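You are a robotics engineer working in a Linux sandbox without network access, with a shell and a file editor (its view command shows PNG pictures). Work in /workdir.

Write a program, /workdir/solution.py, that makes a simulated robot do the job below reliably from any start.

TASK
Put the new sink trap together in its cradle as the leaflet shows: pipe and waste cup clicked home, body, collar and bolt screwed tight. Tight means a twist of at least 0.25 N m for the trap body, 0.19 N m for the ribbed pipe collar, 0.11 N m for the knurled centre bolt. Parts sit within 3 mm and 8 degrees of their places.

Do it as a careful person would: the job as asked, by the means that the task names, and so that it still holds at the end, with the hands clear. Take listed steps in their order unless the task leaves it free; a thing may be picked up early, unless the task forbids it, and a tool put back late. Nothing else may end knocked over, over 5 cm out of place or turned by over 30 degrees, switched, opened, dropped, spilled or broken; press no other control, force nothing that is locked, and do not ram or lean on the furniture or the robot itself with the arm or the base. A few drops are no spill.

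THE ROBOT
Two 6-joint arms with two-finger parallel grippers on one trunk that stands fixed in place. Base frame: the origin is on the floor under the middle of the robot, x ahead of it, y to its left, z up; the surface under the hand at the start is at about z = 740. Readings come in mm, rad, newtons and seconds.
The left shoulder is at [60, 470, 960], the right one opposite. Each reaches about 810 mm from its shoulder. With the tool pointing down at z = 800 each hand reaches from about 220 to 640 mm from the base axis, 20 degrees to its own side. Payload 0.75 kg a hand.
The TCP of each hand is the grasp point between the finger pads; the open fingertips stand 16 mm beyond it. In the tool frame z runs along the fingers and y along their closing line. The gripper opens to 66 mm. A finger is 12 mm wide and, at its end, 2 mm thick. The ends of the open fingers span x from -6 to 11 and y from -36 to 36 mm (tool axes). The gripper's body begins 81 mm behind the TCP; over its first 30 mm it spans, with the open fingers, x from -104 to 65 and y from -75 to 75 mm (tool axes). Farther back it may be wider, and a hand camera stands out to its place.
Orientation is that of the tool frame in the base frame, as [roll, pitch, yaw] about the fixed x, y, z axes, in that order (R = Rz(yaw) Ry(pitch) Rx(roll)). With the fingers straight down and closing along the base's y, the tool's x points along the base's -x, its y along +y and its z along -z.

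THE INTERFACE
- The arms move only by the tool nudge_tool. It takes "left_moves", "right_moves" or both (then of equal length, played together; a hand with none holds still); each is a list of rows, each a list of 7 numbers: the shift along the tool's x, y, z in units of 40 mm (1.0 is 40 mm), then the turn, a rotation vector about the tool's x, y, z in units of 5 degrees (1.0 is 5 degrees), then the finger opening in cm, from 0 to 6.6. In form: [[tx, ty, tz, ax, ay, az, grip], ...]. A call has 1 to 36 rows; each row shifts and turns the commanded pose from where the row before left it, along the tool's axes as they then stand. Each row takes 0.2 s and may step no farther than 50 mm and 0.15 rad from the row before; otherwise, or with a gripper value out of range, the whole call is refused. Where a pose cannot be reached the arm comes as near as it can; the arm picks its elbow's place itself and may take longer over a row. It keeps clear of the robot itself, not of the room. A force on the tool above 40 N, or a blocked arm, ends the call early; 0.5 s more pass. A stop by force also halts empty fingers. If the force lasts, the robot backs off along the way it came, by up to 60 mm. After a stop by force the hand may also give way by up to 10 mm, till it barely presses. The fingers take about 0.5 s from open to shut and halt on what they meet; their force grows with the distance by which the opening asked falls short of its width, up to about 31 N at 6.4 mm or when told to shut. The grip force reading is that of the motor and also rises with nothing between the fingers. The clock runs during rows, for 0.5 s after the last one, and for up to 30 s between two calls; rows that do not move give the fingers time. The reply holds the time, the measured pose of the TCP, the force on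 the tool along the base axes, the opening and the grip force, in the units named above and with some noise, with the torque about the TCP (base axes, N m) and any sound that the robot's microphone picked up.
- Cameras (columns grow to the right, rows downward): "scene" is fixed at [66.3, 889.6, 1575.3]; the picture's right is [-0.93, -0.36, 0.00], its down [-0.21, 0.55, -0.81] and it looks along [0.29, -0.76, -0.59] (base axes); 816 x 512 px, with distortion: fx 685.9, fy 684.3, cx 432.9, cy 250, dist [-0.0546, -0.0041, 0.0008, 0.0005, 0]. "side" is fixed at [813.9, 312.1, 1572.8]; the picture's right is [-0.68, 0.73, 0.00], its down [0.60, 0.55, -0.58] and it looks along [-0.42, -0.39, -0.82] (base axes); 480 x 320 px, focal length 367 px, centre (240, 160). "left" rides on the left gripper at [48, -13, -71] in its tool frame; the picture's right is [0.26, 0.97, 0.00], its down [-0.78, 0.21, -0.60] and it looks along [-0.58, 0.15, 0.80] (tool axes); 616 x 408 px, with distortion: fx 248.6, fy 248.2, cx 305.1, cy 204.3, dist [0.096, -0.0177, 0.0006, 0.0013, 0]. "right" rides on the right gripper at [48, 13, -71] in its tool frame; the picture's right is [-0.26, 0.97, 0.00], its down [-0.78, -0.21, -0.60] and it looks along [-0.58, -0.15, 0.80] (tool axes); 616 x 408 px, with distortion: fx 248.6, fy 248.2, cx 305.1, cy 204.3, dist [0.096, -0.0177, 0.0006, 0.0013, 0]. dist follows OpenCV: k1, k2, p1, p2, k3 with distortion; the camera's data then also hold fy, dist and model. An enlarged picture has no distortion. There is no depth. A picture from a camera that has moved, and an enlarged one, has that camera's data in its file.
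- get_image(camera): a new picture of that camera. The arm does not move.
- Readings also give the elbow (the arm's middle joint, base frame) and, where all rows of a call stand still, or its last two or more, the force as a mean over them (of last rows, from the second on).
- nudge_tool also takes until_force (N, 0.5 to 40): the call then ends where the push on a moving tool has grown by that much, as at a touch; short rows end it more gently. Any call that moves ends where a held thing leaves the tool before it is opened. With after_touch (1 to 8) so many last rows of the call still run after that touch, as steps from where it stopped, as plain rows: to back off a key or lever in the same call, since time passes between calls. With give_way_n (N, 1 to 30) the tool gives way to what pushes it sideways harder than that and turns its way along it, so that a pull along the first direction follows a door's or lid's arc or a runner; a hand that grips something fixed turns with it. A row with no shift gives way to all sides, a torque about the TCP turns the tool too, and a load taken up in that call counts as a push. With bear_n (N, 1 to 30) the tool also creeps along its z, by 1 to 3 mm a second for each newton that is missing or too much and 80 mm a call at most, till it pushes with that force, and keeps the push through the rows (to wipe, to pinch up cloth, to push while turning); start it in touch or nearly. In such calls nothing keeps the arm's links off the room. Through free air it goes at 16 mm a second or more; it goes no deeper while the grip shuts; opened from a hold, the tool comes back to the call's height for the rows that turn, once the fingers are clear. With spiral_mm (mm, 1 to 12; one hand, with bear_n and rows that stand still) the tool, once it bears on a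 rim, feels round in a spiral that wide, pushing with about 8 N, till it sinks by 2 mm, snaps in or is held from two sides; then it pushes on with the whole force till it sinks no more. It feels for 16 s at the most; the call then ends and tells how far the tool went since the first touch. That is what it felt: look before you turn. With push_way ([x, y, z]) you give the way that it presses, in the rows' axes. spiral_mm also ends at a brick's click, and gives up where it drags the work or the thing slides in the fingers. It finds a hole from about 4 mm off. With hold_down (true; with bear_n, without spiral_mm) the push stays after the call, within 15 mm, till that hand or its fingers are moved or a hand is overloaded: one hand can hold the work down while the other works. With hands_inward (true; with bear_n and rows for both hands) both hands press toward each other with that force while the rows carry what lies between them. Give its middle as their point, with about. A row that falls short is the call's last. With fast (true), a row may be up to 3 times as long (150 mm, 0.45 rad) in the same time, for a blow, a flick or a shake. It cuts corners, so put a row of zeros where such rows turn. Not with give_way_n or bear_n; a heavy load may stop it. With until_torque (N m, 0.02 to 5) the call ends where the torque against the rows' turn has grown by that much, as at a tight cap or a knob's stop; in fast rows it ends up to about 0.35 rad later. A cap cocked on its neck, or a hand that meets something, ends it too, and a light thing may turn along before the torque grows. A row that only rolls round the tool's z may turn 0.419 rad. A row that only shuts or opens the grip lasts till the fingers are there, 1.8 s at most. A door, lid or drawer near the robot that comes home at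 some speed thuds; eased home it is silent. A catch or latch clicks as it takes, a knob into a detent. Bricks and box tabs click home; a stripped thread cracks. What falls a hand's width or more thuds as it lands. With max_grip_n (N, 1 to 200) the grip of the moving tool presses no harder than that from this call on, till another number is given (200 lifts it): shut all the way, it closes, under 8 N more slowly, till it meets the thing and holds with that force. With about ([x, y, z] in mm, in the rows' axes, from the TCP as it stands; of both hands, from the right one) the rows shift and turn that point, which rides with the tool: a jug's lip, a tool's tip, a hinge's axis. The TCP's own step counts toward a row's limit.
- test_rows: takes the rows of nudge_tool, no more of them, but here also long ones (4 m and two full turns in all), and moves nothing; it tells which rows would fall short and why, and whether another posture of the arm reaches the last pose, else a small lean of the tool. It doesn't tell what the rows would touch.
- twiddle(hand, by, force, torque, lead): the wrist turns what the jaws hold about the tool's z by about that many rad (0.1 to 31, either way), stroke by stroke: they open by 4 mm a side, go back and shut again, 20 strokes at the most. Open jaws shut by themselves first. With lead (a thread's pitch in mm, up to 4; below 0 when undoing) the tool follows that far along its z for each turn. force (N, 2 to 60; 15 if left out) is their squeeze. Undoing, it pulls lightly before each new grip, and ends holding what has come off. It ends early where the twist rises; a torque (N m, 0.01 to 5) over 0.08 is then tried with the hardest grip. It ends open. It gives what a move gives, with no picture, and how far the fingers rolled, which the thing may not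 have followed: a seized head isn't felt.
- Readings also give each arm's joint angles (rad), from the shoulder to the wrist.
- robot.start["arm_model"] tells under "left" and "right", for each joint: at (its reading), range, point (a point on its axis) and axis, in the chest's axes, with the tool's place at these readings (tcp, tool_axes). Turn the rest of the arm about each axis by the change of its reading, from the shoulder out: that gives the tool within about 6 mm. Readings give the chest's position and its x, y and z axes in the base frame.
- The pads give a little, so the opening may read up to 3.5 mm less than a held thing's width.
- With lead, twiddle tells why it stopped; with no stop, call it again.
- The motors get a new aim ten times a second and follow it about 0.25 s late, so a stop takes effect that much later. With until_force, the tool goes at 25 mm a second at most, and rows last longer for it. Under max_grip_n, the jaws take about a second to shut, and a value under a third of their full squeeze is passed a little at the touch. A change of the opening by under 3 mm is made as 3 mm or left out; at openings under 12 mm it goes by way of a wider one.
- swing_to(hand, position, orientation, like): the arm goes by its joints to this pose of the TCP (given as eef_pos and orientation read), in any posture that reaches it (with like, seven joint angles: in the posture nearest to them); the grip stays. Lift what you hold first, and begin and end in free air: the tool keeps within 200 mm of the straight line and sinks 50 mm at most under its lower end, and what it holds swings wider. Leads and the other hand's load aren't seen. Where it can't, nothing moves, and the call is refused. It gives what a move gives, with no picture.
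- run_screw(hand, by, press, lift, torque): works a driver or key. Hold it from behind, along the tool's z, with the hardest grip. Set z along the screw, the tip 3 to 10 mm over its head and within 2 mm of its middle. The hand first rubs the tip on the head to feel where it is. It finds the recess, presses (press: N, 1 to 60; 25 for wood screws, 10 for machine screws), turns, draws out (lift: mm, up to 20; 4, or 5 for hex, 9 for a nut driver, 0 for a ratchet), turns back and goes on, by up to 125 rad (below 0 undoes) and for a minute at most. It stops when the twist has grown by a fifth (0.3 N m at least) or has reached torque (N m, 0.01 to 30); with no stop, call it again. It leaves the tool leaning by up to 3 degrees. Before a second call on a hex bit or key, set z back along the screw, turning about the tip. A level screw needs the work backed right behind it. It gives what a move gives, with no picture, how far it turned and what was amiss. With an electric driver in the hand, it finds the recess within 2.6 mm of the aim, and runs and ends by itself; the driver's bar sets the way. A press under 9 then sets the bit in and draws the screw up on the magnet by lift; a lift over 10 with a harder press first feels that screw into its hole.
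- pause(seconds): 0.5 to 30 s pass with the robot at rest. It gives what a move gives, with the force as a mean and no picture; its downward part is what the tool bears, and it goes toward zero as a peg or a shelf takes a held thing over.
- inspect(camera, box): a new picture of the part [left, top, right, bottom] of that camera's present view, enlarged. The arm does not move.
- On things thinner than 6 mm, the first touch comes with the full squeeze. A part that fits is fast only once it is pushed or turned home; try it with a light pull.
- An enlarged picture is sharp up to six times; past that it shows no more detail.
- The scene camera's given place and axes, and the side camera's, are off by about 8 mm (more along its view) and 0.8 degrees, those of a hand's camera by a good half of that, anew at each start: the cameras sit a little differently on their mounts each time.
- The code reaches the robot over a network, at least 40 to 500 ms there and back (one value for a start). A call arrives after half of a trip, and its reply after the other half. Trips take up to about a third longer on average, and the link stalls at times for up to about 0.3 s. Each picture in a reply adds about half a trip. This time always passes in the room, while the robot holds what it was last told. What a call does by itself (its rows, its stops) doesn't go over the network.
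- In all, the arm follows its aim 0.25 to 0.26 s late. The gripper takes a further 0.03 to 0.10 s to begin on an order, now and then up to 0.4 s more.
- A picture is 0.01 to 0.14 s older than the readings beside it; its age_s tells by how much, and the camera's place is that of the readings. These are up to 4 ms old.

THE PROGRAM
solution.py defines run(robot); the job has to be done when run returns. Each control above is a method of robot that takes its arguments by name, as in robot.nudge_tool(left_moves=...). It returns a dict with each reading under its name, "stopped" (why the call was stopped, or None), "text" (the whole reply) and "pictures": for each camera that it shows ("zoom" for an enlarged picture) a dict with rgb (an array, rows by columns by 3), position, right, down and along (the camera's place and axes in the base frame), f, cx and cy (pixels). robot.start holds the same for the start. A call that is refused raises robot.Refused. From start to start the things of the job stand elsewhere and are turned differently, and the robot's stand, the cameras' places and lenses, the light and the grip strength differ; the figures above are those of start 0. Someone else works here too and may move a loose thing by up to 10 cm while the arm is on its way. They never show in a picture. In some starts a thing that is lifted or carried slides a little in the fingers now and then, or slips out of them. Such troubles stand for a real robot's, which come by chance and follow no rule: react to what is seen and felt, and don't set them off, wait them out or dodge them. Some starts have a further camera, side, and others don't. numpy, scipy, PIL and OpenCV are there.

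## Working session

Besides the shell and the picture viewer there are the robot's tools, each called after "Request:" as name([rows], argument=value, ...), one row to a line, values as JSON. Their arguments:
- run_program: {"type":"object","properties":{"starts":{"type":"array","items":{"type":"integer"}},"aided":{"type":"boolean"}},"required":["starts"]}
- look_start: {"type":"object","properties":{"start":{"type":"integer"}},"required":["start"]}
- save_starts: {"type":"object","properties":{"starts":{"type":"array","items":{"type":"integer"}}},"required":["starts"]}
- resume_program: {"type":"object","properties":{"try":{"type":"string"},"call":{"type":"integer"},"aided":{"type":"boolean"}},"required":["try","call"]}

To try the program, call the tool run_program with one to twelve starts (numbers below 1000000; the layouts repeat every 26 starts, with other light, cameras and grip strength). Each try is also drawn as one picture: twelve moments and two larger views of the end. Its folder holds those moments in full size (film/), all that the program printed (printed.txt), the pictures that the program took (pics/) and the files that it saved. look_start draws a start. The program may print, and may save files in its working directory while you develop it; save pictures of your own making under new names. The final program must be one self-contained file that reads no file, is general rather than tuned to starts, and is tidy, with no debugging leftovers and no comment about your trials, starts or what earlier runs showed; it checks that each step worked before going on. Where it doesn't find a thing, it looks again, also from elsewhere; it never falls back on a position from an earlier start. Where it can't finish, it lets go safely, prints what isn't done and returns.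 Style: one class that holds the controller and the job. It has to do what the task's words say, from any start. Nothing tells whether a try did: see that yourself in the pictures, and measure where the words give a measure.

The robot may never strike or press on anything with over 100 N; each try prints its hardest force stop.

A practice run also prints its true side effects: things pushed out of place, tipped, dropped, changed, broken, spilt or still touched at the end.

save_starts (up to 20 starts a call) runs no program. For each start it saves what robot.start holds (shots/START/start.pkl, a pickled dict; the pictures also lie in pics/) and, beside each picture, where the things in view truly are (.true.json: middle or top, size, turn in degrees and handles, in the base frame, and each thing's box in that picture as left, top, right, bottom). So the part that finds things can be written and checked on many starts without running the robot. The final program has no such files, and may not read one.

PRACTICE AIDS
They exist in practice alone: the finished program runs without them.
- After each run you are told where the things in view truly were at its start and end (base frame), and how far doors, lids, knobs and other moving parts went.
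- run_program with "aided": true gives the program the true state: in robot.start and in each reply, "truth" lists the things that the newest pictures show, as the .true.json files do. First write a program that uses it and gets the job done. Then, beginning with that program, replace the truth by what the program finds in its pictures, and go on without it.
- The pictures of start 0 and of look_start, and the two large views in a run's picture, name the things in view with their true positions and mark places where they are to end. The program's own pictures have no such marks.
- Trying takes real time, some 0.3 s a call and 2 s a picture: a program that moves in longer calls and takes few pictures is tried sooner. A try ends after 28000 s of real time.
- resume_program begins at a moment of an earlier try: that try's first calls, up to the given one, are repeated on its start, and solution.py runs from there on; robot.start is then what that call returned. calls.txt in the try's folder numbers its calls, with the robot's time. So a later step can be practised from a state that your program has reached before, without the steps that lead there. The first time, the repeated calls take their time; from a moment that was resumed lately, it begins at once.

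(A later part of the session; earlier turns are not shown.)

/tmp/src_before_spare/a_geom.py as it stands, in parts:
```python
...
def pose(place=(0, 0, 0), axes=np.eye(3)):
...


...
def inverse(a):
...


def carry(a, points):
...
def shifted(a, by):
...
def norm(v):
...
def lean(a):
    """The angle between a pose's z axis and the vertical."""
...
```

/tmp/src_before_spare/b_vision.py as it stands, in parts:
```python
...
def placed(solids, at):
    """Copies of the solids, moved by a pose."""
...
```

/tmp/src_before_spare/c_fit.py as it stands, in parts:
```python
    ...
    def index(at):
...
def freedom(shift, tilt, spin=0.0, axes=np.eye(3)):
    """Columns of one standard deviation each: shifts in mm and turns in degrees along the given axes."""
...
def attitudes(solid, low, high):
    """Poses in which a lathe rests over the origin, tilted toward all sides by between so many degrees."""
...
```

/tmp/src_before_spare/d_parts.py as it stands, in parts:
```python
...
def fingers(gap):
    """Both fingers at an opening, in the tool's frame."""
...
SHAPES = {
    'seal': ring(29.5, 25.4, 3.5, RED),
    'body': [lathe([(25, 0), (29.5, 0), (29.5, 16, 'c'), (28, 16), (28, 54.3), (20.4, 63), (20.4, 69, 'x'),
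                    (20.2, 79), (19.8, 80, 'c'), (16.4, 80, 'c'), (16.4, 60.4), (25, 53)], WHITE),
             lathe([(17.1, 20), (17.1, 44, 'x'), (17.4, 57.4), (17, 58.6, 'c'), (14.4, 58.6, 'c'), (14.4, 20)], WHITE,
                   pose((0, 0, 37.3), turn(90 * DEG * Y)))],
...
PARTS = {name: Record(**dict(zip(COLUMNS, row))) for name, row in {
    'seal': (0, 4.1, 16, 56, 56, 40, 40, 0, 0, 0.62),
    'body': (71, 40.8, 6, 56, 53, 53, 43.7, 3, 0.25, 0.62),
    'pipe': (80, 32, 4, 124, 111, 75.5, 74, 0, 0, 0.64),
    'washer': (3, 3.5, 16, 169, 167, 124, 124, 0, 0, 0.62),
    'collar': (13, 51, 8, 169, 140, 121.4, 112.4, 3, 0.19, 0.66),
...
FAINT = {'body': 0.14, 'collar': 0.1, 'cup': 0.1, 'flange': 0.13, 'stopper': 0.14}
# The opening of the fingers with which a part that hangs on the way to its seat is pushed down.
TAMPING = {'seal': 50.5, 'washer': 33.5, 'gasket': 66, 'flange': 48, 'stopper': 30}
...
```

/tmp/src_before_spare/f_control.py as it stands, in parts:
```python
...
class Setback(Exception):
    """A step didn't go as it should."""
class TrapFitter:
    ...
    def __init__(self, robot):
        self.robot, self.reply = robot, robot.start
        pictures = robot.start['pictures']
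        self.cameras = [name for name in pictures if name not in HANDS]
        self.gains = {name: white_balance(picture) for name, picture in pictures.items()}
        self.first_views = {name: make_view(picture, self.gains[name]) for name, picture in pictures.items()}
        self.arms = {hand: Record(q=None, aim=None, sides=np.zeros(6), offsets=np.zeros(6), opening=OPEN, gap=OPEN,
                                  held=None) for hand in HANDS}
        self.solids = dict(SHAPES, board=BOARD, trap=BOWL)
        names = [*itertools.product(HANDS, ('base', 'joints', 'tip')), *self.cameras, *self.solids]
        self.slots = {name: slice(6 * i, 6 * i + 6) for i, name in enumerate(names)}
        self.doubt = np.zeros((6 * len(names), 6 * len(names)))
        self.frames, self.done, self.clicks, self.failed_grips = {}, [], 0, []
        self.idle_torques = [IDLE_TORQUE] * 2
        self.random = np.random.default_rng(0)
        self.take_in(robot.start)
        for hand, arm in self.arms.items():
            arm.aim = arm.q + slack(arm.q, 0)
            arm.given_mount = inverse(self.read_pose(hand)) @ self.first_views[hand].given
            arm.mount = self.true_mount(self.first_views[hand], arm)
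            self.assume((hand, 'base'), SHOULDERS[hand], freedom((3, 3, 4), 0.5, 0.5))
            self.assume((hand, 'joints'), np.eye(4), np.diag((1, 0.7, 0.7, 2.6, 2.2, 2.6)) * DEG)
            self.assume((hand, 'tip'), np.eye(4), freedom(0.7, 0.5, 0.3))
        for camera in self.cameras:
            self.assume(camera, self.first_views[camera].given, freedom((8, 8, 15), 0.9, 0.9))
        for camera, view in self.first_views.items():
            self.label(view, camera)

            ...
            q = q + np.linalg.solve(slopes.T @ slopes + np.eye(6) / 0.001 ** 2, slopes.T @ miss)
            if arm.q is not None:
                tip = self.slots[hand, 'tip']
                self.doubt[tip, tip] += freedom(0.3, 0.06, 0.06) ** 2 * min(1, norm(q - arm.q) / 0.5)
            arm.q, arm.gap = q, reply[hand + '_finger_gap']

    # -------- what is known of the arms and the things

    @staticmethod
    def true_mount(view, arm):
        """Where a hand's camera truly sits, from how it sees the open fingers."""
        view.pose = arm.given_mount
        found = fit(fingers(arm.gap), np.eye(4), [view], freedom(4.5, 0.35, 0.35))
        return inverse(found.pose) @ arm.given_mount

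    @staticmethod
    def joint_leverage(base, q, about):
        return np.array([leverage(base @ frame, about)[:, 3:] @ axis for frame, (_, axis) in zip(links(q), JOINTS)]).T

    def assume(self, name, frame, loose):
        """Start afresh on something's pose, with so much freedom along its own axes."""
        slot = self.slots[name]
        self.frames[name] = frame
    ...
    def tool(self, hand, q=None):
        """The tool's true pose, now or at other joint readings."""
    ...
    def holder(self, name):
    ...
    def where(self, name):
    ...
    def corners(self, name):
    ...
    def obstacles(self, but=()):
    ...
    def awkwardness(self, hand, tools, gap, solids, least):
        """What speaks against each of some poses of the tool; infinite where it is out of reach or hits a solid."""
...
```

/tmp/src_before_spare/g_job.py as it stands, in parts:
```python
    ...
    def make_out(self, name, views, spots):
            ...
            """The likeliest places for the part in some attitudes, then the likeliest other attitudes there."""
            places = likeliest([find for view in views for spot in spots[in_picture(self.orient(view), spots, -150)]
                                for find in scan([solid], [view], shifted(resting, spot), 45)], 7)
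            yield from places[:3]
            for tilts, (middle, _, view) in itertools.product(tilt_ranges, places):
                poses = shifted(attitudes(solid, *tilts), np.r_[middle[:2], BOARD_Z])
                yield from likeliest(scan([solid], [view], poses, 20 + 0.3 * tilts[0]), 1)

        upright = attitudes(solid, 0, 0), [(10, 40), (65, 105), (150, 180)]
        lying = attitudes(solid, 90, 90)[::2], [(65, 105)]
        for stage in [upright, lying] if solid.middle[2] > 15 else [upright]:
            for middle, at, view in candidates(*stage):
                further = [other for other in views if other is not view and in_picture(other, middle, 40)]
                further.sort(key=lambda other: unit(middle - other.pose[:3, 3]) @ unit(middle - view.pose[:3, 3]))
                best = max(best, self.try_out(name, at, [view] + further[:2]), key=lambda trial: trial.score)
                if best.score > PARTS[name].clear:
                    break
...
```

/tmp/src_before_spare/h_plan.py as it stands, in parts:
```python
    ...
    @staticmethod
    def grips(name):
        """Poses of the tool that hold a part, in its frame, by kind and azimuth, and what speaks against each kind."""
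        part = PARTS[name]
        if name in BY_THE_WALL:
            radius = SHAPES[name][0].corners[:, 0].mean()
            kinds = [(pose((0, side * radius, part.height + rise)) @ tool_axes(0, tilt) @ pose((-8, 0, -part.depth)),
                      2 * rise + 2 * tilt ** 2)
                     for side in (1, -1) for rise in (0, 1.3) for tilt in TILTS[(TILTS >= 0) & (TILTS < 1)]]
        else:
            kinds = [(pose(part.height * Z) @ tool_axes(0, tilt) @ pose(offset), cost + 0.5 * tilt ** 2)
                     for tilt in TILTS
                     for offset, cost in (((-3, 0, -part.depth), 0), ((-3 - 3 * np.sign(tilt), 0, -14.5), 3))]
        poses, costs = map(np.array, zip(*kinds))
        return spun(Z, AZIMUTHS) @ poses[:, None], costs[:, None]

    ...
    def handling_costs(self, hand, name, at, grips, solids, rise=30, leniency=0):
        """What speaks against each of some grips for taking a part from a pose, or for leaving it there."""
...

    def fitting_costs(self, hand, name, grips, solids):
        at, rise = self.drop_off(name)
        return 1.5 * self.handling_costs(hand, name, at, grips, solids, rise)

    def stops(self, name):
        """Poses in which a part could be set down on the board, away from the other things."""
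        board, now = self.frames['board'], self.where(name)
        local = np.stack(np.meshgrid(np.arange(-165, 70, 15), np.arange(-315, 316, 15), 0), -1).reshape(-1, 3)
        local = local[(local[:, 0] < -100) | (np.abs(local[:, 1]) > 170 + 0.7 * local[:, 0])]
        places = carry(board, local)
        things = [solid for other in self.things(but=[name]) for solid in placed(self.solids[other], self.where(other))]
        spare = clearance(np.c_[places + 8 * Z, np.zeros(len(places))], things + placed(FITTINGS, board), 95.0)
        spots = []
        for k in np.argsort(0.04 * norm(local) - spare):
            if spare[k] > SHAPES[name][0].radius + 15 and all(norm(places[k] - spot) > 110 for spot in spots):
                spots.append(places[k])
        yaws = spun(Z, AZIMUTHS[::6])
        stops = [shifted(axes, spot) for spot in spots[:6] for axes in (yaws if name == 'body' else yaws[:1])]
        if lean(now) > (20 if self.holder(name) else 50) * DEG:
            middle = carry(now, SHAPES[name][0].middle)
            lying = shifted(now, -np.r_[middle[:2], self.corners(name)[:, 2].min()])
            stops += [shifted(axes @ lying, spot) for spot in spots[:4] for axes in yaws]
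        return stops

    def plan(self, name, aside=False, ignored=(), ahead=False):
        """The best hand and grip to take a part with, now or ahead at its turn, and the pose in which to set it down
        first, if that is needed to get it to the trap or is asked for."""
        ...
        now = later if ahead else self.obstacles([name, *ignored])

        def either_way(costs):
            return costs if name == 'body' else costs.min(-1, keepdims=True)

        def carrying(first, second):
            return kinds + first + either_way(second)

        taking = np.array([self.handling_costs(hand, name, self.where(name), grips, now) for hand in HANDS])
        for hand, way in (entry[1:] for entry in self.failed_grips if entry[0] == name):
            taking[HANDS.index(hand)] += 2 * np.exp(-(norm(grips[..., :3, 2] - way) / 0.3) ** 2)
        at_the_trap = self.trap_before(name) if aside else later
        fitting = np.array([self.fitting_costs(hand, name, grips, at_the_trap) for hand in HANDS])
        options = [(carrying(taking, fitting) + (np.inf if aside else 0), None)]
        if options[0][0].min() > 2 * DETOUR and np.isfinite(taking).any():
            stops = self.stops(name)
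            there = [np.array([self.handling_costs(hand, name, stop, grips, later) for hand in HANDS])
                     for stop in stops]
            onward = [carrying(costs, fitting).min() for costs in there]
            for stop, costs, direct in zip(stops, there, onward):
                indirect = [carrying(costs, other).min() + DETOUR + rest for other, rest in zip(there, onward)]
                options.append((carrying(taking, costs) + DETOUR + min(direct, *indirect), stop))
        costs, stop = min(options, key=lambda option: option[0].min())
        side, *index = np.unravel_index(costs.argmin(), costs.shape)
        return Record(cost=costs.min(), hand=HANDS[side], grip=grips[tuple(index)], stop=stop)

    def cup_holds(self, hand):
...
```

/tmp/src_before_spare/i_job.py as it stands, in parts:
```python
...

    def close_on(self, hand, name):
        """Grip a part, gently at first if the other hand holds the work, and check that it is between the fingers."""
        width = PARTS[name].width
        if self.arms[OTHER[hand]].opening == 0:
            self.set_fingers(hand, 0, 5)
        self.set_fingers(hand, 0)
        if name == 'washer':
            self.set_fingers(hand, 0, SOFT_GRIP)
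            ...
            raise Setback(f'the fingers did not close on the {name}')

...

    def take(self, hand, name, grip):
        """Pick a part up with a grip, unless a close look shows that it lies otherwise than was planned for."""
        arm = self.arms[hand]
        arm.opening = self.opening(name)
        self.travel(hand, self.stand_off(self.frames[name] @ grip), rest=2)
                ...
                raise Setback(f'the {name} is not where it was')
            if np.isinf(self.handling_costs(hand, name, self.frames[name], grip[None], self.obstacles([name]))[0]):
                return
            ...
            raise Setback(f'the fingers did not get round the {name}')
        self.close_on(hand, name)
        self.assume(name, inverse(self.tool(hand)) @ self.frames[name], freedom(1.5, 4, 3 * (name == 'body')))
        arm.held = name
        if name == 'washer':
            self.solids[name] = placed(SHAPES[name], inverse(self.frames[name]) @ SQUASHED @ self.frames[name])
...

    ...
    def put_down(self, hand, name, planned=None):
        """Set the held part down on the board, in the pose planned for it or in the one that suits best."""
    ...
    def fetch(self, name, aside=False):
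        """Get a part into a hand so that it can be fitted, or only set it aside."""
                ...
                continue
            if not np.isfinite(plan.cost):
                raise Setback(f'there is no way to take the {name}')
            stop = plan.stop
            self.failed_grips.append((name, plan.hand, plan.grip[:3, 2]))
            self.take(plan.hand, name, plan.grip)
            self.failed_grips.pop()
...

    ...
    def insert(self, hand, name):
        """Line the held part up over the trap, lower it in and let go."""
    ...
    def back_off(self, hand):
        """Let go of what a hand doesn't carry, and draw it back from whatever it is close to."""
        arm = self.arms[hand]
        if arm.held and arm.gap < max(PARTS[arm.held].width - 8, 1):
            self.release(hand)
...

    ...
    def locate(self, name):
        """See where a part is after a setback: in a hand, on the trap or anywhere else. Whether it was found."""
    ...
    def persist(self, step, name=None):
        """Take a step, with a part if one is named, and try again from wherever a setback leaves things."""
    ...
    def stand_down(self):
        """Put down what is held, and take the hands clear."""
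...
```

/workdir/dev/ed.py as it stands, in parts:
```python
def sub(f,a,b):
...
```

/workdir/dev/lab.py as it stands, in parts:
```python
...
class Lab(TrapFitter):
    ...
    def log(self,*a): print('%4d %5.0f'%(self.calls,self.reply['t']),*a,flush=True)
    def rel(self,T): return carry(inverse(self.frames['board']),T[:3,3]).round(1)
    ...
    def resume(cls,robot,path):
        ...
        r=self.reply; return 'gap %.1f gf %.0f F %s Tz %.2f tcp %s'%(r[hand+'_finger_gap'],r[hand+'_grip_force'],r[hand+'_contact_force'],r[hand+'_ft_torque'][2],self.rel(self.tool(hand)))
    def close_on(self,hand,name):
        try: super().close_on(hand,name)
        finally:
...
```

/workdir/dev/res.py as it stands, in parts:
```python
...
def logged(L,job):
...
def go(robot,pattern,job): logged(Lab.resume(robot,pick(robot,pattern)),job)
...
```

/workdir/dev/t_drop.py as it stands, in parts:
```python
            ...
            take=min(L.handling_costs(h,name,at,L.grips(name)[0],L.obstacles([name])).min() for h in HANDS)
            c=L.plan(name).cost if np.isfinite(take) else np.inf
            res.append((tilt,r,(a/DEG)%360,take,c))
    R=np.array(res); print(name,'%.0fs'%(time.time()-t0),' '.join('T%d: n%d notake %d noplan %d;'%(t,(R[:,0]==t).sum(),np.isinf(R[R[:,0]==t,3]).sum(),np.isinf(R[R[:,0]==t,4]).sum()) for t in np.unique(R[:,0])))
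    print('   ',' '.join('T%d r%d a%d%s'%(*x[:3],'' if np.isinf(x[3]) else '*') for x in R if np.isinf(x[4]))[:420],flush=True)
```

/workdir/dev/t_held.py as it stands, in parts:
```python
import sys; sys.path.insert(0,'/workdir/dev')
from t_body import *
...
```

```bash
cd /workdir && cat > /tmp/e1.py <<'EOF'
import sys; sys.path.insert(0,'/workdir/dev')
from ed import *
sub('src/d_parts.py',"# The opening of the fingers with which a part that hangs","""# Further handles (height, width) for parts that have fallen badly, and the margin (mm) that is given up to reach them.
HANDLES, LENIENCY = {'pipe': ((15, 32), (47, 32)), 'flange': ((4, 42.4),), 'bolt': ((19, 18), (26, 18))}, 2.0
# The opening of the fingers with which a part that hangs""")
sub('src/h_plan.py','''    def grips(name):
        """Poses of the tool that hold a part, in its frame, by kind and azimuth, and what speaks against each kind."""
        part = PARTS[name]
''','''    def grips(name, height=None):
        """Poses of the tool that hold a part, in its frame, by kind and azimuth, and what speaks against each kind."""
        part = PARTS[name]
        height = height or part.height
''')
sub('src/h_plan.py',"side * radius, part.height + rise))","side * radius, height + rise))")
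sub('src/h_plan.py',"kinds = [(pose(part.height * Z) @","kinds = [(pose(height * Z) @")
sub('src/h_plan.py','''    def fitting_costs(self''','''    def taking_costs(self, hand, name, grips, solids, leniency=0):
        """What speaks against taking a part where it lies with each of some grips; those like a failed one cost more."""
        costs = self.handling_costs(hand, name, self.where(name), grips, solids, leniency=leniency)
        for way in (entry[2] for entry in self.failed_grips if entry[:2] == (name, hand)):
            costs += 2 * np.exp(-(norm(grips[..., :3, 2] - way) / 0.3) ** 2)
        return costs

    def fitting_costs(self''')
sub('src/h_plan.py','''        taking = np.array([self.handling_costs(hand, name, self.where(name), grips, now) for hand in HANDS])
        for hand, way in (entry[1:] for entry in self.failed_grips if entry[0] == name):
            taking[HANDS.index(hand)] += 2 * np.exp(-(norm(grips[..., :3, 2] - way) / 0.3) ** 2)
''','''        taking = np.array([self.taking_costs(hand, name, grips, now) for hand in HANDS])
''')
sub('src/h_plan.py','''            stops += [shifted(axes @ lying, spot) for spot in spots[:4] for axes in yaws]
''','''            stops += [shifted(axes @ lying, spot) for spot in spots[:4] for axes in yaws]
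        if lean(now) > 120 * DEG:
            # What is upside down can't be turned right over at once, so it is stood on its edge and tips onward.
            stops += [shifted(axes, spot) for spot in spots[:3] for axes in attitudes(SHAPES[name][0], 60, 80)[::3]]
''')
sub('src/h_plan.py','''        return Record(cost=costs.min(), hand=HANDS[side], grip=grips[tuple(index)], stop=stop)
''','''        return Record(cost=costs.min(), hand=HANDS[side], grip=grips[tuple(index)], stop=stop,
                      width=PARTS[name].width, leniency=0)

    def makeshift(self, name):
        """A plan for a part that can't be taken in the usual way: by any handle and with less room to spare, to a free
        place where it is as upright as can be."""
        part, at, solids, best = PARTS[name], self.where(name), self.obstacles([name]), Record(cost=np.inf)
        for hand, (height, width) in itertools.product(HANDS, [(part.height, part.width), *HANDLES.get(name, ())]):
            grips, kinds = self.grips(name, height)
            taking = kinds + self.taking_costs(hand, name, grips, solids, LENIENCY)
            taking[np.isinf(self.awkwardness(hand, at @ grips, width, placed(SHAPES[name], at), -2))] = np.inf
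            usable = np.isfinite(taking).any(-1)
            for stop in self.stops(name) if usable.any() else []:
                leaving = self.handling_costs(hand, name, stop, grips[usable], solids, leniency=LENIENCY)
                costs = taking[usable] + self.either_way(name, leaving) + 4 * lean(stop)
                if costs.min() < best.cost:
                    grip = grips[usable][np.unravel_index(costs.argmin(), costs.shape)]
                    best = Record(cost=costs.min(), hand=hand, grip=grip, stop=stop, width=width, leniency=LENIENCY)
        return best
''')
sub('src/h_plan.py','''        def either_way(costs):
            return costs if name == 'body' else costs.min(-1, keepdims=True)

        def carrying(first, second):
            return kinds + first + either_way(second)
''','''        def carrying(first, second):
            return kinds + first + self.either_way(name, second)
''')
sub('src/h_plan.py','''    @staticmethod
    def opening(name):''','''    @staticmethod
    def either_way(name, costs):
        """The costs of leaving a part somewhere, given that all but the body may end turned any way about its axis."""
        return costs if name == 'body' else costs.min(-1, keepdims=True)

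    @staticmethod
    def opening(name):''')
sub('src/i_job.py','''    def close_on(self, hand, name):
        """Grip a part, gently at first if the other hand holds the work, and check that it is between the fingers."""
        width = PARTS[name].width
''','''    def close_on(self, hand, name, width=None):
        """Grip a part, gently at first if the other hand holds the work, and check that it is between the fingers."""
        width = width or PARTS[name].width
''')
sub('src/i_job.py','''    def take(self, hand, name, grip):
        """Pick a part up with a grip, unless a close look shows that it lies otherwise than was planned for."""
        arm = self.arms[hand]
''','''    def take(self, name, plan):
        """Pick a part up as planned, unless a close look shows that it lies otherwise than was planned for."""
        hand, grip, arm = plan.hand, plan.grip, self.arms[plan.hand]
''')
sub('src/i_job.py',"if np.isinf(self.handling_costs(hand, name, self.frames[name], grip[None], self.obstacles([name]))[0]):","if np.isinf(self.taking_costs(hand, name, grip[None], self.obstacles([name]), plan.leniency)[0]):")
sub('src/i_job.py','''        self.close_on(hand, name)
        self.assume(name, inverse(self.tool(hand)) @ self.frames[name], freedom(1.5, 4, 3 * (name == 'body')))
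        arm.held = name
''','''        self.close_on(hand, name, plan.width)
        self.assume(name, inverse(self.tool(hand)) @ self.frames[name], freedom(1.5, 4, 3 * (name == 'body')))
        arm.held, arm.width = name, plan.width
''')
sub('src/i_job.py','''            if not np.isfinite(plan.cost):
                raise Setback(f'there is no way to take the {name}')
''','''            if not np.isfinite(plan.cost):
                plan = self.makeshift(name)
            if not np.isfinite(plan.cost):
                raise Setback(f'there is no way to take the {name}')
''')
sub('src/i_job.py',"self.take(plan.hand, name, plan.grip)","self.take(name, plan)")
sub('src/i_job.py',"arm.gap < max(PARTS[arm.held].width - 8, 1)","arm.gap < max(arm.width - 8, 1)")
sub('src/f_control.py',"held=None) for hand","held=None, width=0) for hand")
sub('src/g_job.py',"[(10, 40), (65, 105)","[(10, 45), (65, 105)")
sub('dev/lab.py',"""    def close_on(self,hand,name):
        try: super().close_on(hand,name)""","""    def makeshift(self,name):
        p=super().makeshift(name)
        self.log('makeshift',name,'NONE' if not np.isfinite(p.cost) else '%s %.1f t%d h%.0f w%.0f'%(p.hand,p.cost,round((np.pi-lean(p.grip))/DEG),carry(p.grip,(3,0,12))[2],p.width)+' via(%d,%d T%d)'%(*self.rel(p.stop)[:2],lean(p.stop)/DEG))
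        return p
    def close_on(self,hand,name,*a):
        try: super().close_on(hand,name,*a)""")
sub('dev/fake.py',"def close_on(self,hand,name):","def close_on(self,hand,name,*a):")
EOF
python /tmp/e1.py && grep -n '.\{121,\}' src/*.py; cat > dev/t_ms.py <<'EOF'
from lab import *
for c in ('0657','0659','0665','0671'):
    L=Lab.resume(None,f'/workdir/runs/077_start193/at_{c}_bolt.pkl'); t=time.time()
    L.plan('bolt'); L.makeshift('bolt'); print('%.0fs'%(time.time()-t), L.rel(L.where('bolt')), lean(L.where('bolt'))/DEG)
EOF
cd dev && python t_ms.py
```

```text
src/h_plan.py:70:        """What speaks against taking a part where it lies with each of some grips; those like a failed one cost more."""
 657  1286 plan bolt () {} NONE
 657  1286 makeshift bolt left 13.6 t110 h21 w18 via(-70,235 T89)
2s [62.6 63.8  8.1] 89.19403896943933
 659  1292 plan bolt () {} NONE
 659  1292 makeshift bolt NONE
1s [63.7 62.   4.8] 85.33108055369908
 665  1310 plan bolt () {} NONE
 665  1310 makeshift bolt left 14.8 t110 h35 w18 via(-55,259 T88)
1s [62.7 63.3  7.6] 88.83414505202596
 671  1329 plan bolt () {} NONE
 671  1329 makeshift bolt NONE
1s [62.8 64.   7.3] 89.52018845725857
```

```bash
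cd /workdir && python - <<'EOF'
import sys; sys.path.insert(0,'/workdir/dev')
from ed import *
sub('src/h_plan.py',"with each of some grips; those like a failed one cost more.","with each of some grips; those like failed ones cost more.")
sub('src/h_plan.py',"What speaks against taking a part where it lies with each of some grips; those like failed ones cost more.","What speaks against each of some grips for taking a part now; those like a failed one cost more.")
sub('dev/t_drop.py',"""            c=L.plan(name).cost if np.isfinite(take) else np.inf
""","""            c=L.plan(name).cost if np.isfinite(take) else np.inf
            take=c; c=c if np.isfinite(c) else L.makeshift(name).cost
""")
EOF
cat > dev/t_ms.py <<'EOF'
from lab import *
import common
for c in ('0657','0659','0665','0671','0677','0679'):
    L=Lab.resume(None,f'/workdir/runs/077_start193/at_{c}_bolt.pkl'); t=time.time()
    low=L.corners('bolt')[:,2].min()-BOARD_Z; print('low',low)
    L.frames['bolt']=shifted(L.frames['bolt'],-low*Z)
    L.makeshift('bolt')
EOF
cd dev && python t_ms.py; timeout 500 python t_drop.py bolt 6
```

```text
low -0.7529051949248924
 657  1286 makeshift bolt left 13.5 t110 h21 w18 via(-70,235 T89)
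low -3.0726754028867163
 659  1292 makeshift bolt left 13.1 t110 h28 w18 via(-71,235 T85)
low -1.1012293074077206
 665  1310 makeshift bolt left 13.5 t110 h21 w18 via(-70,235 T88)
low -1.5668479204163077
 671  1329 makeshift bolt left 13.5 t110 h21 w18 via(-70,235 T89)
low -1.3182653312549064
 677  1349 makeshift bolt left 13.5 t110 h21 w18 via(-70,235 T89)
low -0.788504931505372
 679  1355 makeshift bolt left 13.6 t110 h21 w18 via(-69,235 T91)
bolt 141s T90: n16 notake 4 noplan 2; T180: n8 notake 8 noplan 0;
    T90 r61 a20 T90 r114 a26
```

```bash
cd /workdir && python - <<'EOF'
import sys; sys.path.insert(0,'/workdir/dev')
from ed import *
sub('src/d_parts.py',"""# Further handles (height, width) for parts that have fallen badly, and the margin (mm) that is given up to reach them.
HANDLES, LENIENCY = {'pipe': ((15, 32), (47, 32)), 'flange': ((4, 42.4),), 'bolt': ((19, 18), (26, 18))}, 2.0
""","""# Further handles (height, width) for parts that have fallen badly.
HANDLES = {'pipe': ((15, 32), (47, 32)), 'flange': ((4, 42.4),), 'bolt': ((19, 18), (26, 18))}
""")
t=open('src/h_plan.py').read()
t=t.replace('leniency=LENIENCY','leniency=leniency').replace('LENIENCY','leniency').replace('def makeshift(self, name):','def makeshift(self, name, leniency):')
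t=t.replace('''by any handle and with less room to spare, to a free
        place where it is as upright as can be."""''','''by any handle and with so many mm less to spare, to
        a free place where it is as upright as can be."""''')
open('src/h_plan.py','w').write(t)
sub('src/i_job.py','''            if not np.isfinite(plan.cost):
                plan = self.makeshift(name)
''','''            for leniency in (2, 3.5):
                plan = plan if np.isfinite(plan.cost) else self.makeshift(name, leniency)
''')
sub('dev/lab.py',"""    def makeshift(self,name):
        p=super().makeshift(name)
        self.log('makeshift',name,""","""    def makeshift(self,name,le):
        p=super().makeshift(name,le)
        self.log('makeshift',name,le,""")
sub('dev/t_drop.py',"take=c; c=c if np.isfinite(c) else L.makeshift(name).cost","take=c; c=c if np.isfinite(c) else L.makeshift(name,2).cost; c=c if np.isfinite(c) else L.makeshift(name,3.5).cost")
EOF
grep -n '.\{121,\}' src/*.py
cat > solution.py <<'EOF'
import sys; sys.path.insert(0,'/workdir/dev')
from res import *
def run(robot): go(robot,'077_start193/at_0657_bolt.pkl',rest)
EOF
(cd dev && timeout 1500 python t_drop.py pipe,flange,stopper,cup,collar,body 3 > /tmp/drop.txt 2>&1 &)
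```

```text
(no output)
```

Request:
resume_program(try="077_start193", call=657)

```text
start 193: the program ran to its end; ended at 1931 s after 335 calls; force stops 0; side effects: none; picture: runs/078_start193/film.png
truly, at the start (base frame, mm): red bowl seal middle [400.0, 135.0, 761.0], turned -90.0 degrees; blue pipe washer middle [535.0, 155.0, 762.0], turned -90.0 degrees; black waste gasket middle [395.0, -180.0, 761.0], turned -90.0 degrees; waste flange middle [308.0, -322.0, 755.0], turned 101.0 degrees; domed stopper middle [605.0, -234.0, 761.0], turned -121.0 degrees; trap body middle [357.0, 271.0, 790.0], turned 81.0 degrees; tail pipe middle [615.0, 146.0, 797.0], turned -31.0 degrees; ribbed pipe collar middle [341.0, -60.0, 761.0], turned 94.0 degrees; waste cup middle [478.0, -168.0, 773.0], turned -176.0 degrees; knurled centre bolt middle [580.0, 69.0, 770.0], turned -161.0 degrees; teal trap board middle [480.0, -5.0, 755.0], turned -90.0 degrees; trap bowl middle [525.0, -5.0, 778.0], turned -90.0 degrees
truly, at the end (base frame, mm): red bowl seal middle [526.0, -6.0, 792.0], turned -29.0 degrees; blue pipe washer middle [525.0, -5.0, 877.0], turned -138.0 degrees; black waste gasket middle [525.0, -6.0, 948.0], turned -161.0 degrees; waste flange middle [525.0, -5.0, 945.0], turned -33.0 degrees; domed stopper middle [525.0, -5.0, 966.0], turned -62.0 degrees; trap body middle [524.0, -20.0, 834.0], turned -92.0 degrees; tail pipe middle [525.0, -5.0, 872.0], turned -31.0 degrees; ribbed pipe collar middle [525.0, -5.0, 874.0], turned 139.0 degrees; waste cup middle [525.0, -5.0, 925.0], turned -131.0 degrees; knurled centre bolt middle [525.0, -6.0, 947.0], turned 163.0 degrees
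resume (np.float64(0.6040000000000845), '/workdir/runs/077_start193/at_0657_bolt.pkl')
10 done;  cpu 31
```

```bash
cd /workdir && head -50 runs/078_start193/log.txt | cut -c1-170; cat /tmp/drop.txt
```

```text
 657  1286 ===== bolt
 657  1286 plan bolt (False,) {} NONE
 657  1286 makeshift bolt 2 left 13.6 t110 h21 w18 via(-70,235 T89)
 659  1295   see bolt left 0.65 n98 st0.4 at [62.8 63.8  9.2] tilt [-29.8 -48.9]  #241
 661  1298   see bolt left 0.59 n98 st0.8 at [62.8 63.8  9.2] tilt [-29.7 -49. ]  #242
 663  1302   settle True 1.6/0.9 [ 0.5 -0.7  0.1] 0.5deg
 664  1303   shut left bolt gap 16.4 gf 27 F [3.3, -2.3, 1.2] Tz 0.03 tcp [50.  54.7 20.7]
 666  1305   see bolt left 0.77 n73 st0.6 at [61.1 63.9 36.6] tilt [-30.4 -48.6]  #243
 670  1324   see board left 0.92 n82 st1.0 at [526.9  -8.3 750. ] tilt [0. 0.] yaw -0.3 #244
 671  1324   see bolt left 0.76 n73 st0.0 at [-67.8 236.1  35.4] tilt [-13.5  55.7]  #245
 675  1332   lower gate 20.0: 0.0/8.7 0.4/5.3 0.4/1.1 -> 0.4/0.3 F [-3.6, 3.1, 1.2] gap 16.4
 675  1332   open left bolt at [-70.  236.    8.1] gap 16.4 gf 27 F [-3.6, 3.1, 1.2] Tz 0.01 tcp [-74.8 249.4  22.4]
 679  1337   see bolt left 0.72 n98 st3.0 at [-67.4 236.7   8.6] tilt [-13.   55.8]  #246
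 679  1337 plan bolt (False,) {} left 5.9 t50
 681  1347   see bolt left 0.63 n120 st0.8 at [-66.6 236.6   9.1] tilt [-12.9  55.8]  #247
 683  1350   see bolt left 0.60 n116 st2.8 at [-66.8 236.7   9. ] tilt [-12.8  55.8]  #248
 689  1358   settle True 0.7/-1.6 0.8/-1.1 1.0/-1.1 0.6/-1.8 1.2/-1.8 [ 0.5 -0.5 -0.2] 1.2deg
 690  1359   shut left bolt gap 16.4 gf 27 F [3.7, -0.7, 0.0] Tz 0.04 tcp [-77.3 281.7  17.3]
 692  1362   see bolt left 0.72 n99 st0.3 at [-68.5 236.   37.6] tilt [-12.2  56. ]  #249
 696  1378   see trap left 0.60 n316 st1.7 at [0.1 0.2 0. ] tilt [-0.1  0. ] yaw -0.3 #250
 696  1378   see bolt left 0.77 n99 st0.1 at [  0.2   4.1 212.7] tilt [ 0.2 -0.2]  #251
 697  1378   see trap right 0.65 n662 st2.4 at [-0.2  0.4  0. ] tilt [-0.1 -0.1] yaw -0.3 #252
 697  1378   see bolt right 0.73 n87 st0.7 at [  0.5   3.9 212.6] tilt [ 0.3 -0.3]  #253
 699  1382   see trap right 0.63 n666 st1.1 at [-0.4  0.5  0.1] tilt [-0.1 -0.1] yaw -0.3 #254
 699  1382   see bolt right 0.82 n80 st2.6 at [ -2.1  -1.7 197.7] tilt [-0.1 -0.2]  #255
 712  1398   lower gate 6.0: 2.5/13.9 1.7/11.0 0.6/10.5 0.9/7.1 1.1/7.3 0.7/6.7 0.8/5.9 1.5/4.9 0.9/3.3 0.2/3.3 0.7/0.7 0.5/1.3 0.6/1.0 -> 0.7/-0.9 F [1.8, -0.6, 2.1] gap
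 713  1398   see trap right 0.66 n640 st3.1 at [-0.7  0.4  0.1] tilt [-0.  -0.1] yaw -0.3 #256
 713  1398   see bolt right 0.71 n42 st0.1 at [ -0.9  -0.2 182.7] tilt [ 0.1 -0.2]  #257
 713  1398   lower gate 99.0:  -> 0.3/-0.9 F [1.8, -0.6, 2.1] gap 16.4
 713  1398   open left bolt at [ -0.9  -0.2 182.7] gap 16.4 gf 27 F [1.8, -0.6, 2.1] Tz -0.07 tcp [ -5.4   7.7 229.3]
 717  1404   see trap right 0.67 n639 st2.1 at [-1.   0.4  0.1] tilt [-0.1 -0. ] yaw -0.3 #258
 718  1404   see trap left 0.59 n306 st1.8 at [-0.9  0.6  0.1] tilt [-0.   0.1] yaw -0.3 #259
 718  1404   see bolt right 0.69 n74 st0.2 at [ -0.9   0.5 182.6] tilt [ 0.2 -0.3]  #260
 718  1404   see bolt left 0.84 n101 st0.6 at [ -1.    0.5 182.6] tilt [ 0.1 -0.2]  #261
 718  1404   sweep left -6.0 11 t50 az-8
 718  1404   sweep right -6.3 13 t45 az90
 722  1430   see trap right 0.72 n167 st0.9 at [-0.7  0.7  0.1] tilt [0.  0.1] yaw -0.3 #262
 722  1430   see bolt right 0.70 n102 st0.6 at [ -0.9   0.6 182.6] tilt [ 0.  -0.1]  #263
 727  1438   settle True 1.9/-3.7 0.5/-1.6 2.0/1.8 0.6/-2.5 [-0.8  0.5  0.4] 1.5deg
 728  1439   shut right bolt gap 16.4 gf 27 F [-4.0, -2.7, 0.3] Tz -0.01 tcp [ -1.7  -2.6 228.4]
 730  1444   stroke bolt 90 z 182.3 yaw 172 gap 16.4 6 idle 0.07 False
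 736  1457   stroke bolt 90 z 182.1 yaw 82 gap 16.4 3 idle 0.07 False
 740  1464   see trap left 0.65 n670 st2.7 at [-0.8  1.   0. ] tilt [-0.   0.1] yaw -0.3 #264
 740  1464   see bolt left 0.76 n74 st0.1 at [ -0.7   0.4 182. ] tilt [ 0.1 -0.1]  #265
 743  1471   stroke bolt 90 z 181.7 yaw -8 gap 16.4 6 idle 0.07 False
 749  1484   stroke bolt 90 z 181.5 yaw -98 gap 16.4 6 idle 0.07 False
 755  1497   stroke bolt 90 z 181.2 yaw 171 gap 16.4 10 idle 0.07 False
 759  1503   see trap left 0.72 n668 st0.5 at [-0.7  1.   0. ] tilt [-0.1  0.1] yaw -0.3 #266
 759  1503   see bolt left 0.77 n72 st0.0 at [ -0.6   0.4 181.3] tilt [ 0.  -0.1]  #267
 762  1511   stroke bolt 90 z 181.0 yaw 81 gap 16.4 7 idle 0.07 False
pipe 62s T90: n12 notake 2 noplan 0;
    
flange 19s T0: n7 notake 0 noplan 0; T180: n5 notake 5 noplan 0;
    
stopper 94s T0: n8 notake 1 noplan 1; T180: n4 notake 0 noplan 0;
    T0 r87 a354
cup 70s T0: n6 notake 0 noplan 0; T90: n4 notake 0 noplan 0; T180: n2 notake 0 noplan 0;
    
collar 79s T0: n6 notake 1 noplan 1; T90: n2 notake 0 noplan 0; T180: n4 notake 0 noplan 0;
    T0 r94 a348
body 85s T0: n10 notake 0 noplan 0; T90: n2 notake 0 noplan 0;
    
```

```bash
cd /workdir && cat > solution.py <<'EOF'
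import sys; sys.path.insert(0,'/workdir/dev')
from res import *
def flip(L,name):
    solids=L.obstacles([name]); grips,kinds=L.grips(name); best=Record(cost=np.inf)
    spots=[s[:3,3] for s in L.stops(name)[:3]]
    for hand in HANDS:
        taking=kinds+L.taking_costs(hand,name,grips,solids); us=np.isfinite(taking).any(-1)
        if not us.any(): continue
        for spot in spots:
            for A in np.r_[attitudes(SHAPES[name][0],112,112)[::2],attitudes(SHAPES[name][0],122,122)[::2]]:
                stop=shifted(A,spot); c=taking[us]+L.either_way(name,L.handling_costs(hand,name,stop,grips[us],solids))-20*lean(stop)
                if c.min()<best.cost: best=Record(cost=c.min(),hand=hand,grip=grips[us][np.unravel_index(c.argmin(),c.shape)],stop=stop,width=PARTS[name].width,leniency=0)
    if not np.isfinite(best.cost): L.log('no flip',name); return
    L.log('FLIP',name,best.hand,lean(best.stop)/DEG)
    try:
        L.take(name,best); L.put_down(best.hand,name,best.stop)
    except Setback as e: L.log('flip:',e)
    for h in HANDS: L.back_off(h)
    L.locate(name); L.log('FLIPPED',name,lean(L.where(name))/DEG if name in L.frames else None)
def job(L):
    L.persist(L.take_stock)
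    for name in ('flange','stopper','cup'):
        flip(L,name)
        try:
            L.persist(lambda:L.fetch(name),name); L.log('READY',name)
            L.put_down(L.holder(name),name,None)
        except Setback as e: L.log('FAILED',name,e)
    L.stand_down()
def run(robot): logged(Lab(robot),job)
EOF
```

```text
(no output)
```

Request:
run_program(starts=[4,9])

```text
start 4: the program ran to its end; ended at 249 s after 122 calls; force stops 0; side effects: trap stopper is still touched; picture: runs/079_start4/film.png
truly, at the start (base frame, mm): red bowl seal middle [350.0, 185.0, 761.0], turned -90.0 degrees; blue pipe washer middle [485.0, 205.0, 762.0], turned -90.0 degrees; black waste gasket middle [345.0, -130.0, 761.0], turned -90.0 degrees; waste flange middle [469.0, -149.0, 757.0], turned 106.0 degrees; domed stopper middle [563.0, -48.0, 761.0], turned -176.0 degrees; trap body middle [369.0, 415.0, 789.0], turned -142.0 degrees; tail pipe middle [572.0, 128.0, 797.0], turned 69.0 degrees; ribbed pipe collar middle [311.0, 295.0, 761.0], turned 163.0 degrees; waste cup middle [423.0, -292.0, 773.0], turned -24.0 degrees; knurled centre bolt middle [570.0, 210.0, 770.0], turned -49.0 degrees; trap bowl middle [475.0, 45.0, 778.0], turned -90.0 degrees; teal trap board middle [430.0, 45.0, 755.0], turned -90.0 degrees; leaflet middle [751.0, 154.0, 873.0], turned -99.0 degrees
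truly, at the end (base frame, mm): red bowl seal middle [350.0, 185.0, 761.0], turned -90.0 degrees; blue pipe washer middle [485.0, 205.0, 762.0], turned -90.0 degrees; black waste gasket middle [345.0, -130.0, 761.0], turned -90.0 degrees; waste flange middle [341.0, 1.0, 757.0], turned 71.0 degrees; domed stopper middle [240.0, -278.0, 922.0], turned -116.0 degrees; trap body middle [369.0, 415.0, 789.0], turned -142.0 degrees; tail pipe middle [572.0, 128.0, 797.0], turned 69.0 degrees; ribbed pipe collar middle [311.0, 295.0, 761.0], turned 163.0 degrees; waste cup middle [423.0, -292.0, 773.0], turned -24.0 degrees; knurled centre bolt middle [570.0, 210.0, 770.0], turned -49.0 degrees; teal trap board middle [430.0, 45.0, 755.0], turned -90.0 degrees; trap bowl middle [475.0, 45.0, 778.0], turned -90.0 degrees; leaflet middle [751.0, 154.0, 873.0], turned -99.0 degrees
0 done; Setback: the arm was stopped on its way. Setback: the arm was stopped on its way. Setback: the arm was stopped on its way. Setback: the arm was stopped on its way. Setback: the flange did not stay where it was put. SETBACK the arm was stopped on its way cpu 72

start 9: the program ran to its end; ended at 312 s after 184 calls; force stops 0; side effects: none; picture: runs/079_start9/film.png
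truly, at the start (base frame, mm): red bowl seal middle [400.0, 135.0, 761.0], turned -90.0 degrees; blue pipe washer middle [535.0, 155.0, 762.0], turned -90.0 degrees; black waste gasket middle [395.0, -180.0, 761.0], turned -90.0 degrees; waste flange middle [516.0, -369.0, 756.0], turned 72.0 degrees; domed stopper middle [597.0, -120.0, 761.0], turned -91.0 degrees; trap body middle [346.0, 309.0, 790.0], turned 147.0 degrees; tail pipe middle [526.0, 90.0, 797.0], turned -165.0 degrees; ribbed pipe collar middle [310.0, 78.0, 760.0], turned -66.0 degrees; waste cup middle [375.0, -46.0, 773.0], turned 135.0 degrees; knurled centre bolt middle [636.0, 70.0, 770.0], turned 166.0 degrees; trap bowl middle [525.0, -5.0, 778.0], turned -90.0 degrees; teal trap board middle [480.0, -5.0, 755.0], turned -90.0 degrees
truly, at the end (base frame, mm): red bowl seal middle [400.0, 135.0, 761.0], turned -90.0 degrees; blue pipe washer middle [535.0, 155.0, 762.0], turned -90.0 degrees; black waste gasket middle [395.0, -180.0, 761.0], turned -90.0 degrees; waste flange middle [570.0, -260.0, 757.0], turned -112.0 degrees; domed stopper middle [420.0, -107.0, 761.0], turned -176.0 degrees; trap body middle [346.0, 309.0, 790.0], turned 147.0 degrees; tail pipe middle [526.0, 90.0, 797.0], turned -165.0 degrees; ribbed pipe collar middle [310.0, 78.0, 760.0], turned -66.0 degrees; waste cup middle [391.0, -2.0, 773.0], turned 127.0 degrees; knurled centre bolt middle [636.0, 70.0, 770.0], turned 166.0 degrees
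0 done; Setback: the flange did not stay where it was put. cpu 40
```

```bash
cd /workdir && for s in 4 9; do echo "== $s"; sed -n '/FLIP /,$p' runs/079_start$s/log.txt | grep -v "  see\|lower gate\|settle" | cut -c1-190; done; sed -n '/FLIP /q;p' runs/079_start4/log.txt | grep -v "  see" | tail -8 | cut -c1-190
```

```text
== 4
  28    33 FLIP flange right 112.0
  35    61   shut right flange gap 58.9 gf 33 F [-4.5, -3.0, 1.2] Tz -0.03 tcp [  -3.8 -203.    18.9]
  38    70   ! right hand out of reach, approached as far as the arm can: row 34 (row 34: the arm would meet the robot's body; short by 22.0 mm and 0.0 rad)
  41    71   ! right hand out of reach, approached as far as the arm can: row 1 (row 1: the arm would meet the robot's body; short by 4.0 mm and 0.0 rad)
  44    73   ! right hand out of reach, approached as far as the arm can: row 1 (row 1: the arm would meet the robot's body; short by 3.0 mm and 0.0 rad)
  44    73   open right flange at [-129.2  -42.1   77.2] gap 58.9 gf 33 F [-0.7, -4.2, 2.3] Tz 0.02 tcp [-149.4  -47.7   77.8]
  48    77   MISS flange right 0.13 n233 st0.3 at [-129.2  -42.1   77.2] tilt [-51.1 -15.5]  #48
  48    77 flip: the flange did not stay where it was put
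  48    77 RECOVER flange
  50    81 recognise flange True 0.52@(-162,-48)T2 0.08@(-240,-146)T0 0.10@(-4,-159)T0 0.51@(-159,-52)T46 0.13@(-227,-152)T42 0.17@(17,-159)T0 12
  50    81 FLIPPED flange 178.82987988451606
  50    81 plan flange (False,) {} NONE
  50    81 plan flange () {'ignored': ['pipe']} NONE
  50    81 plan flange () {'ignored': ['gasket']} NONE
  50    81 plan flange () {'ignored': ['stopper']} NONE
  50    81 makeshift flange 2 right 8.5 t120 h5 w42 via(-141,-45 T59)
  52    96   ! right hand out of reach, approached as far as the arm can: row 9 (row 9: the arm would meet the robot's body; short by 1.0 mm and 0.087 rad)
Setback: the arm was stopped on its way.
  52    96 RECOVER flange
  54   101 recognise flange True 0.56@(-161,-51)T8 0.07@(-240,-82)T0 0.12@(-183,-7)T0 0.50@(-159,-49)T39 0.18@(-236,-81)T39 0.15@(-198,-20)T44 12
  54   101 plan flange (False,) {} NONE
  54   101 plan flange () {'ignored': ['pipe']} NONE
  54   101 plan flange () {'ignored': ['gasket']} NONE
  54   101 plan flange () {'ignored': ['stopper']} NONE
  54   101 makeshift flange 2 right 8.7 t120 h5 w42 via(-141,-45 T59)
  55   115   ! right hand out of reach, approached as far as the arm can: row 24 (row 24: the arm would meet the robot's body; short by 4.0 mm and 0.035 rad)
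Setback: the arm was stopped on its way.
  55   115 RECOVER flange
  57   122 recognise flange True 0.57@(-161,-52)T8 0.07@(-270,-5)T0 0.13@(-183,-7)T0 0.50@(-159,-49)T40 0.14@(-271,-2)T25 0.14@(-197,-16)T33 12
  57   122 plan flange (False,) {} NONE
  57   122 plan flange () {'ignored': ['pipe']} NONE
  57   122 plan flange () {'ignored': ['gasket']} NONE
  57   122 plan flange () {'ignored': ['stopper']} NONE
  57   122 makeshift flange 2 left 8.8 t120 h5 w42 via(-141,-45 T59)
  58   136   ! left hand out of reach, approached as far as the arm can: row 25 (row 25: the arm would meet the robot's body; short by 9.0 mm and 0.052 rad)
Setback: the arm was stopped on its way.
  58   136 RECOVER flange
  60   138 recognise flange True 0.59@(-161,-52)T1 0.03@(-105,40)T0 0.00@(-296,76)T0 0.00@(-157,-45)T52 0.07@(-113,22)T25 0.00@(-294,65)T0 14
  60   138 plan flange (False,) {} NONE
  60   138 plan flange () {'ignored': ['pipe']} NONE
  60   138 plan flange () {'ignored': ['gasket']} NONE
  60   138 plan flange () {'ignored': ['stopper']} NONE
  60   138 makeshift flange 2 left 9.7 t120 h5 w42 via(-141,-45 T59)
  61   147   ! left hand out of reach, approached as far as the arm can: row 1 (row 1: the arm would meet the robot's body; short by 22.0 mm and 0.087 rad)
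Setback: the arm was stopped on its way.
  61   147 RECOVER flange
  63   148 recognise flange True 0.59@(-161,-52)T1 0.06@(-121,55)T0 0.00@(-296,73)T0 0.51@(-159,-49)T41 0.08@(-124,70)T41 0.00@(-297,65)T0 12
  63   148 plan flange (False,) {} NONE
  63   148 plan flange () {'ignored': ['pipe']} NONE
  63   148 plan flange () {'ignored': ['gasket']} NONE
  63   148 plan flange () {'ignored': ['stopper']} NONE
  63   148 makeshift flange 2 left 9.8 t130 h5 w42 via(43,276 T75)
  70   171   shut left flange gap 40.6 gf 32 F [-2.2, 2.4, 5.2] Tz -0.01 tcp [-157.8  -47.3   19.9]
  84   188   open left flange at [ 44.1 276.5  25.4] gap 40.6 gf 33 F [3.8, -0.3, 3.2] Tz 0.06 tcp [ 42.7 282.8  29.2]
  88   192   MISS flange left 0.08 n268 st0.5 at [ 44.1 276.5  25.4] tilt [ 11.2 -54.2]  #59
Setback: the flange did not stay where it was put.
  88   192 RECOVER flange
  90   199 recognise flange True 0.79@(33,287)T0 1
  90   199 plan flange (False,) {} left 3.4 t20
  96   209   shut left flange gap 57.9 gf 33 F [-3.4, 0.9, 0.6] Tz -0.07 tcp [ 35.  286.3  23.2]
  98   210 READY flange
 105   220   open left flange at [-134.2  -43.3   -0.2] gap 57.9 gf 33 F [0.5, -1.7, 0.7] Tz -0.02 tcp [-134.3  -42.9   23.3]
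 109   224 FLIP stopper right 121.99999999999999
 116   236   shut right stopper gap 52.2 gf 33 F [-1.3, -1.0, 0.9] Tz -0.04 tcp [ 86.7 -97.4  19.9]
 120   247   ! right hand out of reach, approached as far as the arm can: row 17 (row 17: the arm would meet the robot's body; short by 4.0 mm and 0.0 rad)
 120   247 flip: the arm was stopped on its way
 120   247 RECOVER stopper
 122   249   ! right hand out of reach, approached as far as the arm can: row 1 (row 1: the arm would meet the robot's body; short by 8.0 mm and 0.087 rad)
 122   249 SETBACK the arm was stopped on its way
SETBACK the arm was stopped on its way
== 9
  28    36 FLIP flange right 121.99999999999999
  36    64   shut right flange gap 58.0 gf 33 F [1.0, -0.9, 0.8] Tz 0.05 tcp [ -13.  -361.1   18.5]
  40    73   MISS board right 0.36 n86 st0.6 at [527.6  -2.7 750. ] tilt [0. 0.] yaw -0.1 #44
  48    80   open right flange at [ -55.2 -295.9   32.1] gap 57.9 gf 33 F [2.7, -3.9, 7.6] Tz 0.06 tcp [ -58.5 -313.9   31.9]
  52    84   MISS flange right 0.08 n328 st0.2 at [ -55.2 -295.9   32.1] tilt [-14.5 -45.9]  #46
  52    84 flip: the flange did not stay where it was put
  52    84 RECOVER flange
  54    91 recognise flange True 0.54@(-63,-318)T8 0.20@(22,-146)T0 0.12@(78,-337)T0 0.52@(-60,-317)T51 0.26@(39,-146)T50 0.30@(92,-320)T49 16
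  54    91 FLIPPED flange 179.86901806051773
  54    91 plan flange (False,) {} NONE
  54    91 plan flange () {'ignored': ['pipe']} NONE
  54    91 makeshift flange 2 right 9.4 t120 h5 w42 via(-59,-306 T75)
  60   110   shut right flange gap 41.2 gf 33 F [-3.1, -0.1, 1.1] Tz 0.02 tcp [ -60.5 -325.1   19. ]
  74   130   open right flange at [ -60.3 -305.8   23.4] gap 41.2 gf 32 F [3.8, -0.3, 2.1] Tz 0.06 tcp [ -59.4 -316.1   27.8]
  78   134   MISS flange right 0.07 n268 st0.8 at [ -60.3 -305.8   23.4] tilt [-3.2 55.2]  #53
Setback: the flange did not stay where it was put.
  78   134 RECOVER flange
  80   141 recognise flange True 0.78@(-58,-311)T0 1
  80   141 plan flange (False,) {} right 3.8 t35
  87   154   shut right flange gap 58.8 gf 33 F [-2.5, 0.2, -0.5] Tz -0.05 tcp [ -56.9 -315.6   23.3]
  89   156 READY flange
  98   166   open right flange at [  45.2 -256.6    0.5] gap 58.8 gf 32 F [1.6, 0.5, 5.6] Tz 0.04 tcp [  44.  -260.1   23. ]
 102   171 FLIP stopper right 112.0
 108   185   shut right stopper gap 51.9 gf 33 F [-2.7, -2.7, 3.2] Tz -0.01 tcp [  67.  -114.1   17. ]
 116   199   open right stopper at [ -72.3 -291.    31.3] gap 51.9 gf 32 F [-2.9, 0.3, 2.0] Tz 0.03 tcp [ -73.4 -308.5   31.3]
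 120   204   MISS stopper right 0.17 n167 st5.1 at [ -72.3 -291.    31.3] tilt [ -7.6 -52.6]  #66
 120   204 flip: the stopper did not stay where it was put
 121   207 RECOVER stopper
 123   213 recognise stopper True 0.88@(-77,-330)T0 1
 123   213 FLIPPED stopper 0.15557797518284402
 123   213 plan stopper (False,) {} right 5.7 t40
 129   225   shut right stopper gap 52.0 gf 33 F [-2.6, -1.1, 5.0] Tz 0.07 tcp [ -73.6 -333.6   19.8]
 131   227 READY stopper
 137   236   open right stopper at [-105.3 -102.7   -0.7] gap 51.8 gf 32 F [-3.2, -2.3, 1.6] Tz 0.10 tcp [-104.2 -106.6   29.2]
 141   240 FLIP cup right 121.99999999999999
 147   258   ! right hand out of reach, approached as far as the arm can: row 1 (row 1: the arm would meet the robot's body; short by 5.0 mm and 0.0 rad)
 156   266 flip: the fingers did not get round the cup
 157   268 RECOVER cup
 159   274 recognise cup True 0.80@(-151,-42)T0 1
 159   274 FLIPPED cup 0.07206747544840258
 159   274 plan cup (False,) {} right 3.3 t35
 165   286   shut right cup gap 56.5 gf 33 F [-2.1, -2.0, 2.0] Tz 0.05 tcp [-151.6  -43.9   44.8]
 167   288 READY cup
 178   300   open right cup at [-133.9    1.3    0.4] gap 56.5 gf 32 F [5.0, 4.9, 3.2] Tz 0.08 tcp [-134.    -0.9   44.9]
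  28    33 recognise body True 0.26@(-67,-344)T0 0.16@(-184,267)T0 0.70@(-95,369)T14 3
  28    33 recognise cup True 0.88@(-52,-338)T0 1
  28    33 recognise pipe True 0.78@(96,83)T0 1
  28    33 recognise collar True 0.84@(-164,251)T0 1
  28    33 recognise bolt True 0.77@(95,164)T0 1
  28    33 recognise gasket True 0.83@(-130,-176)T0 1
  28    33 recognise flange True 0.80@(-5,-194)T0 1
  28    33 recognise stopper True 0.82@(88,-93)T0 1
```

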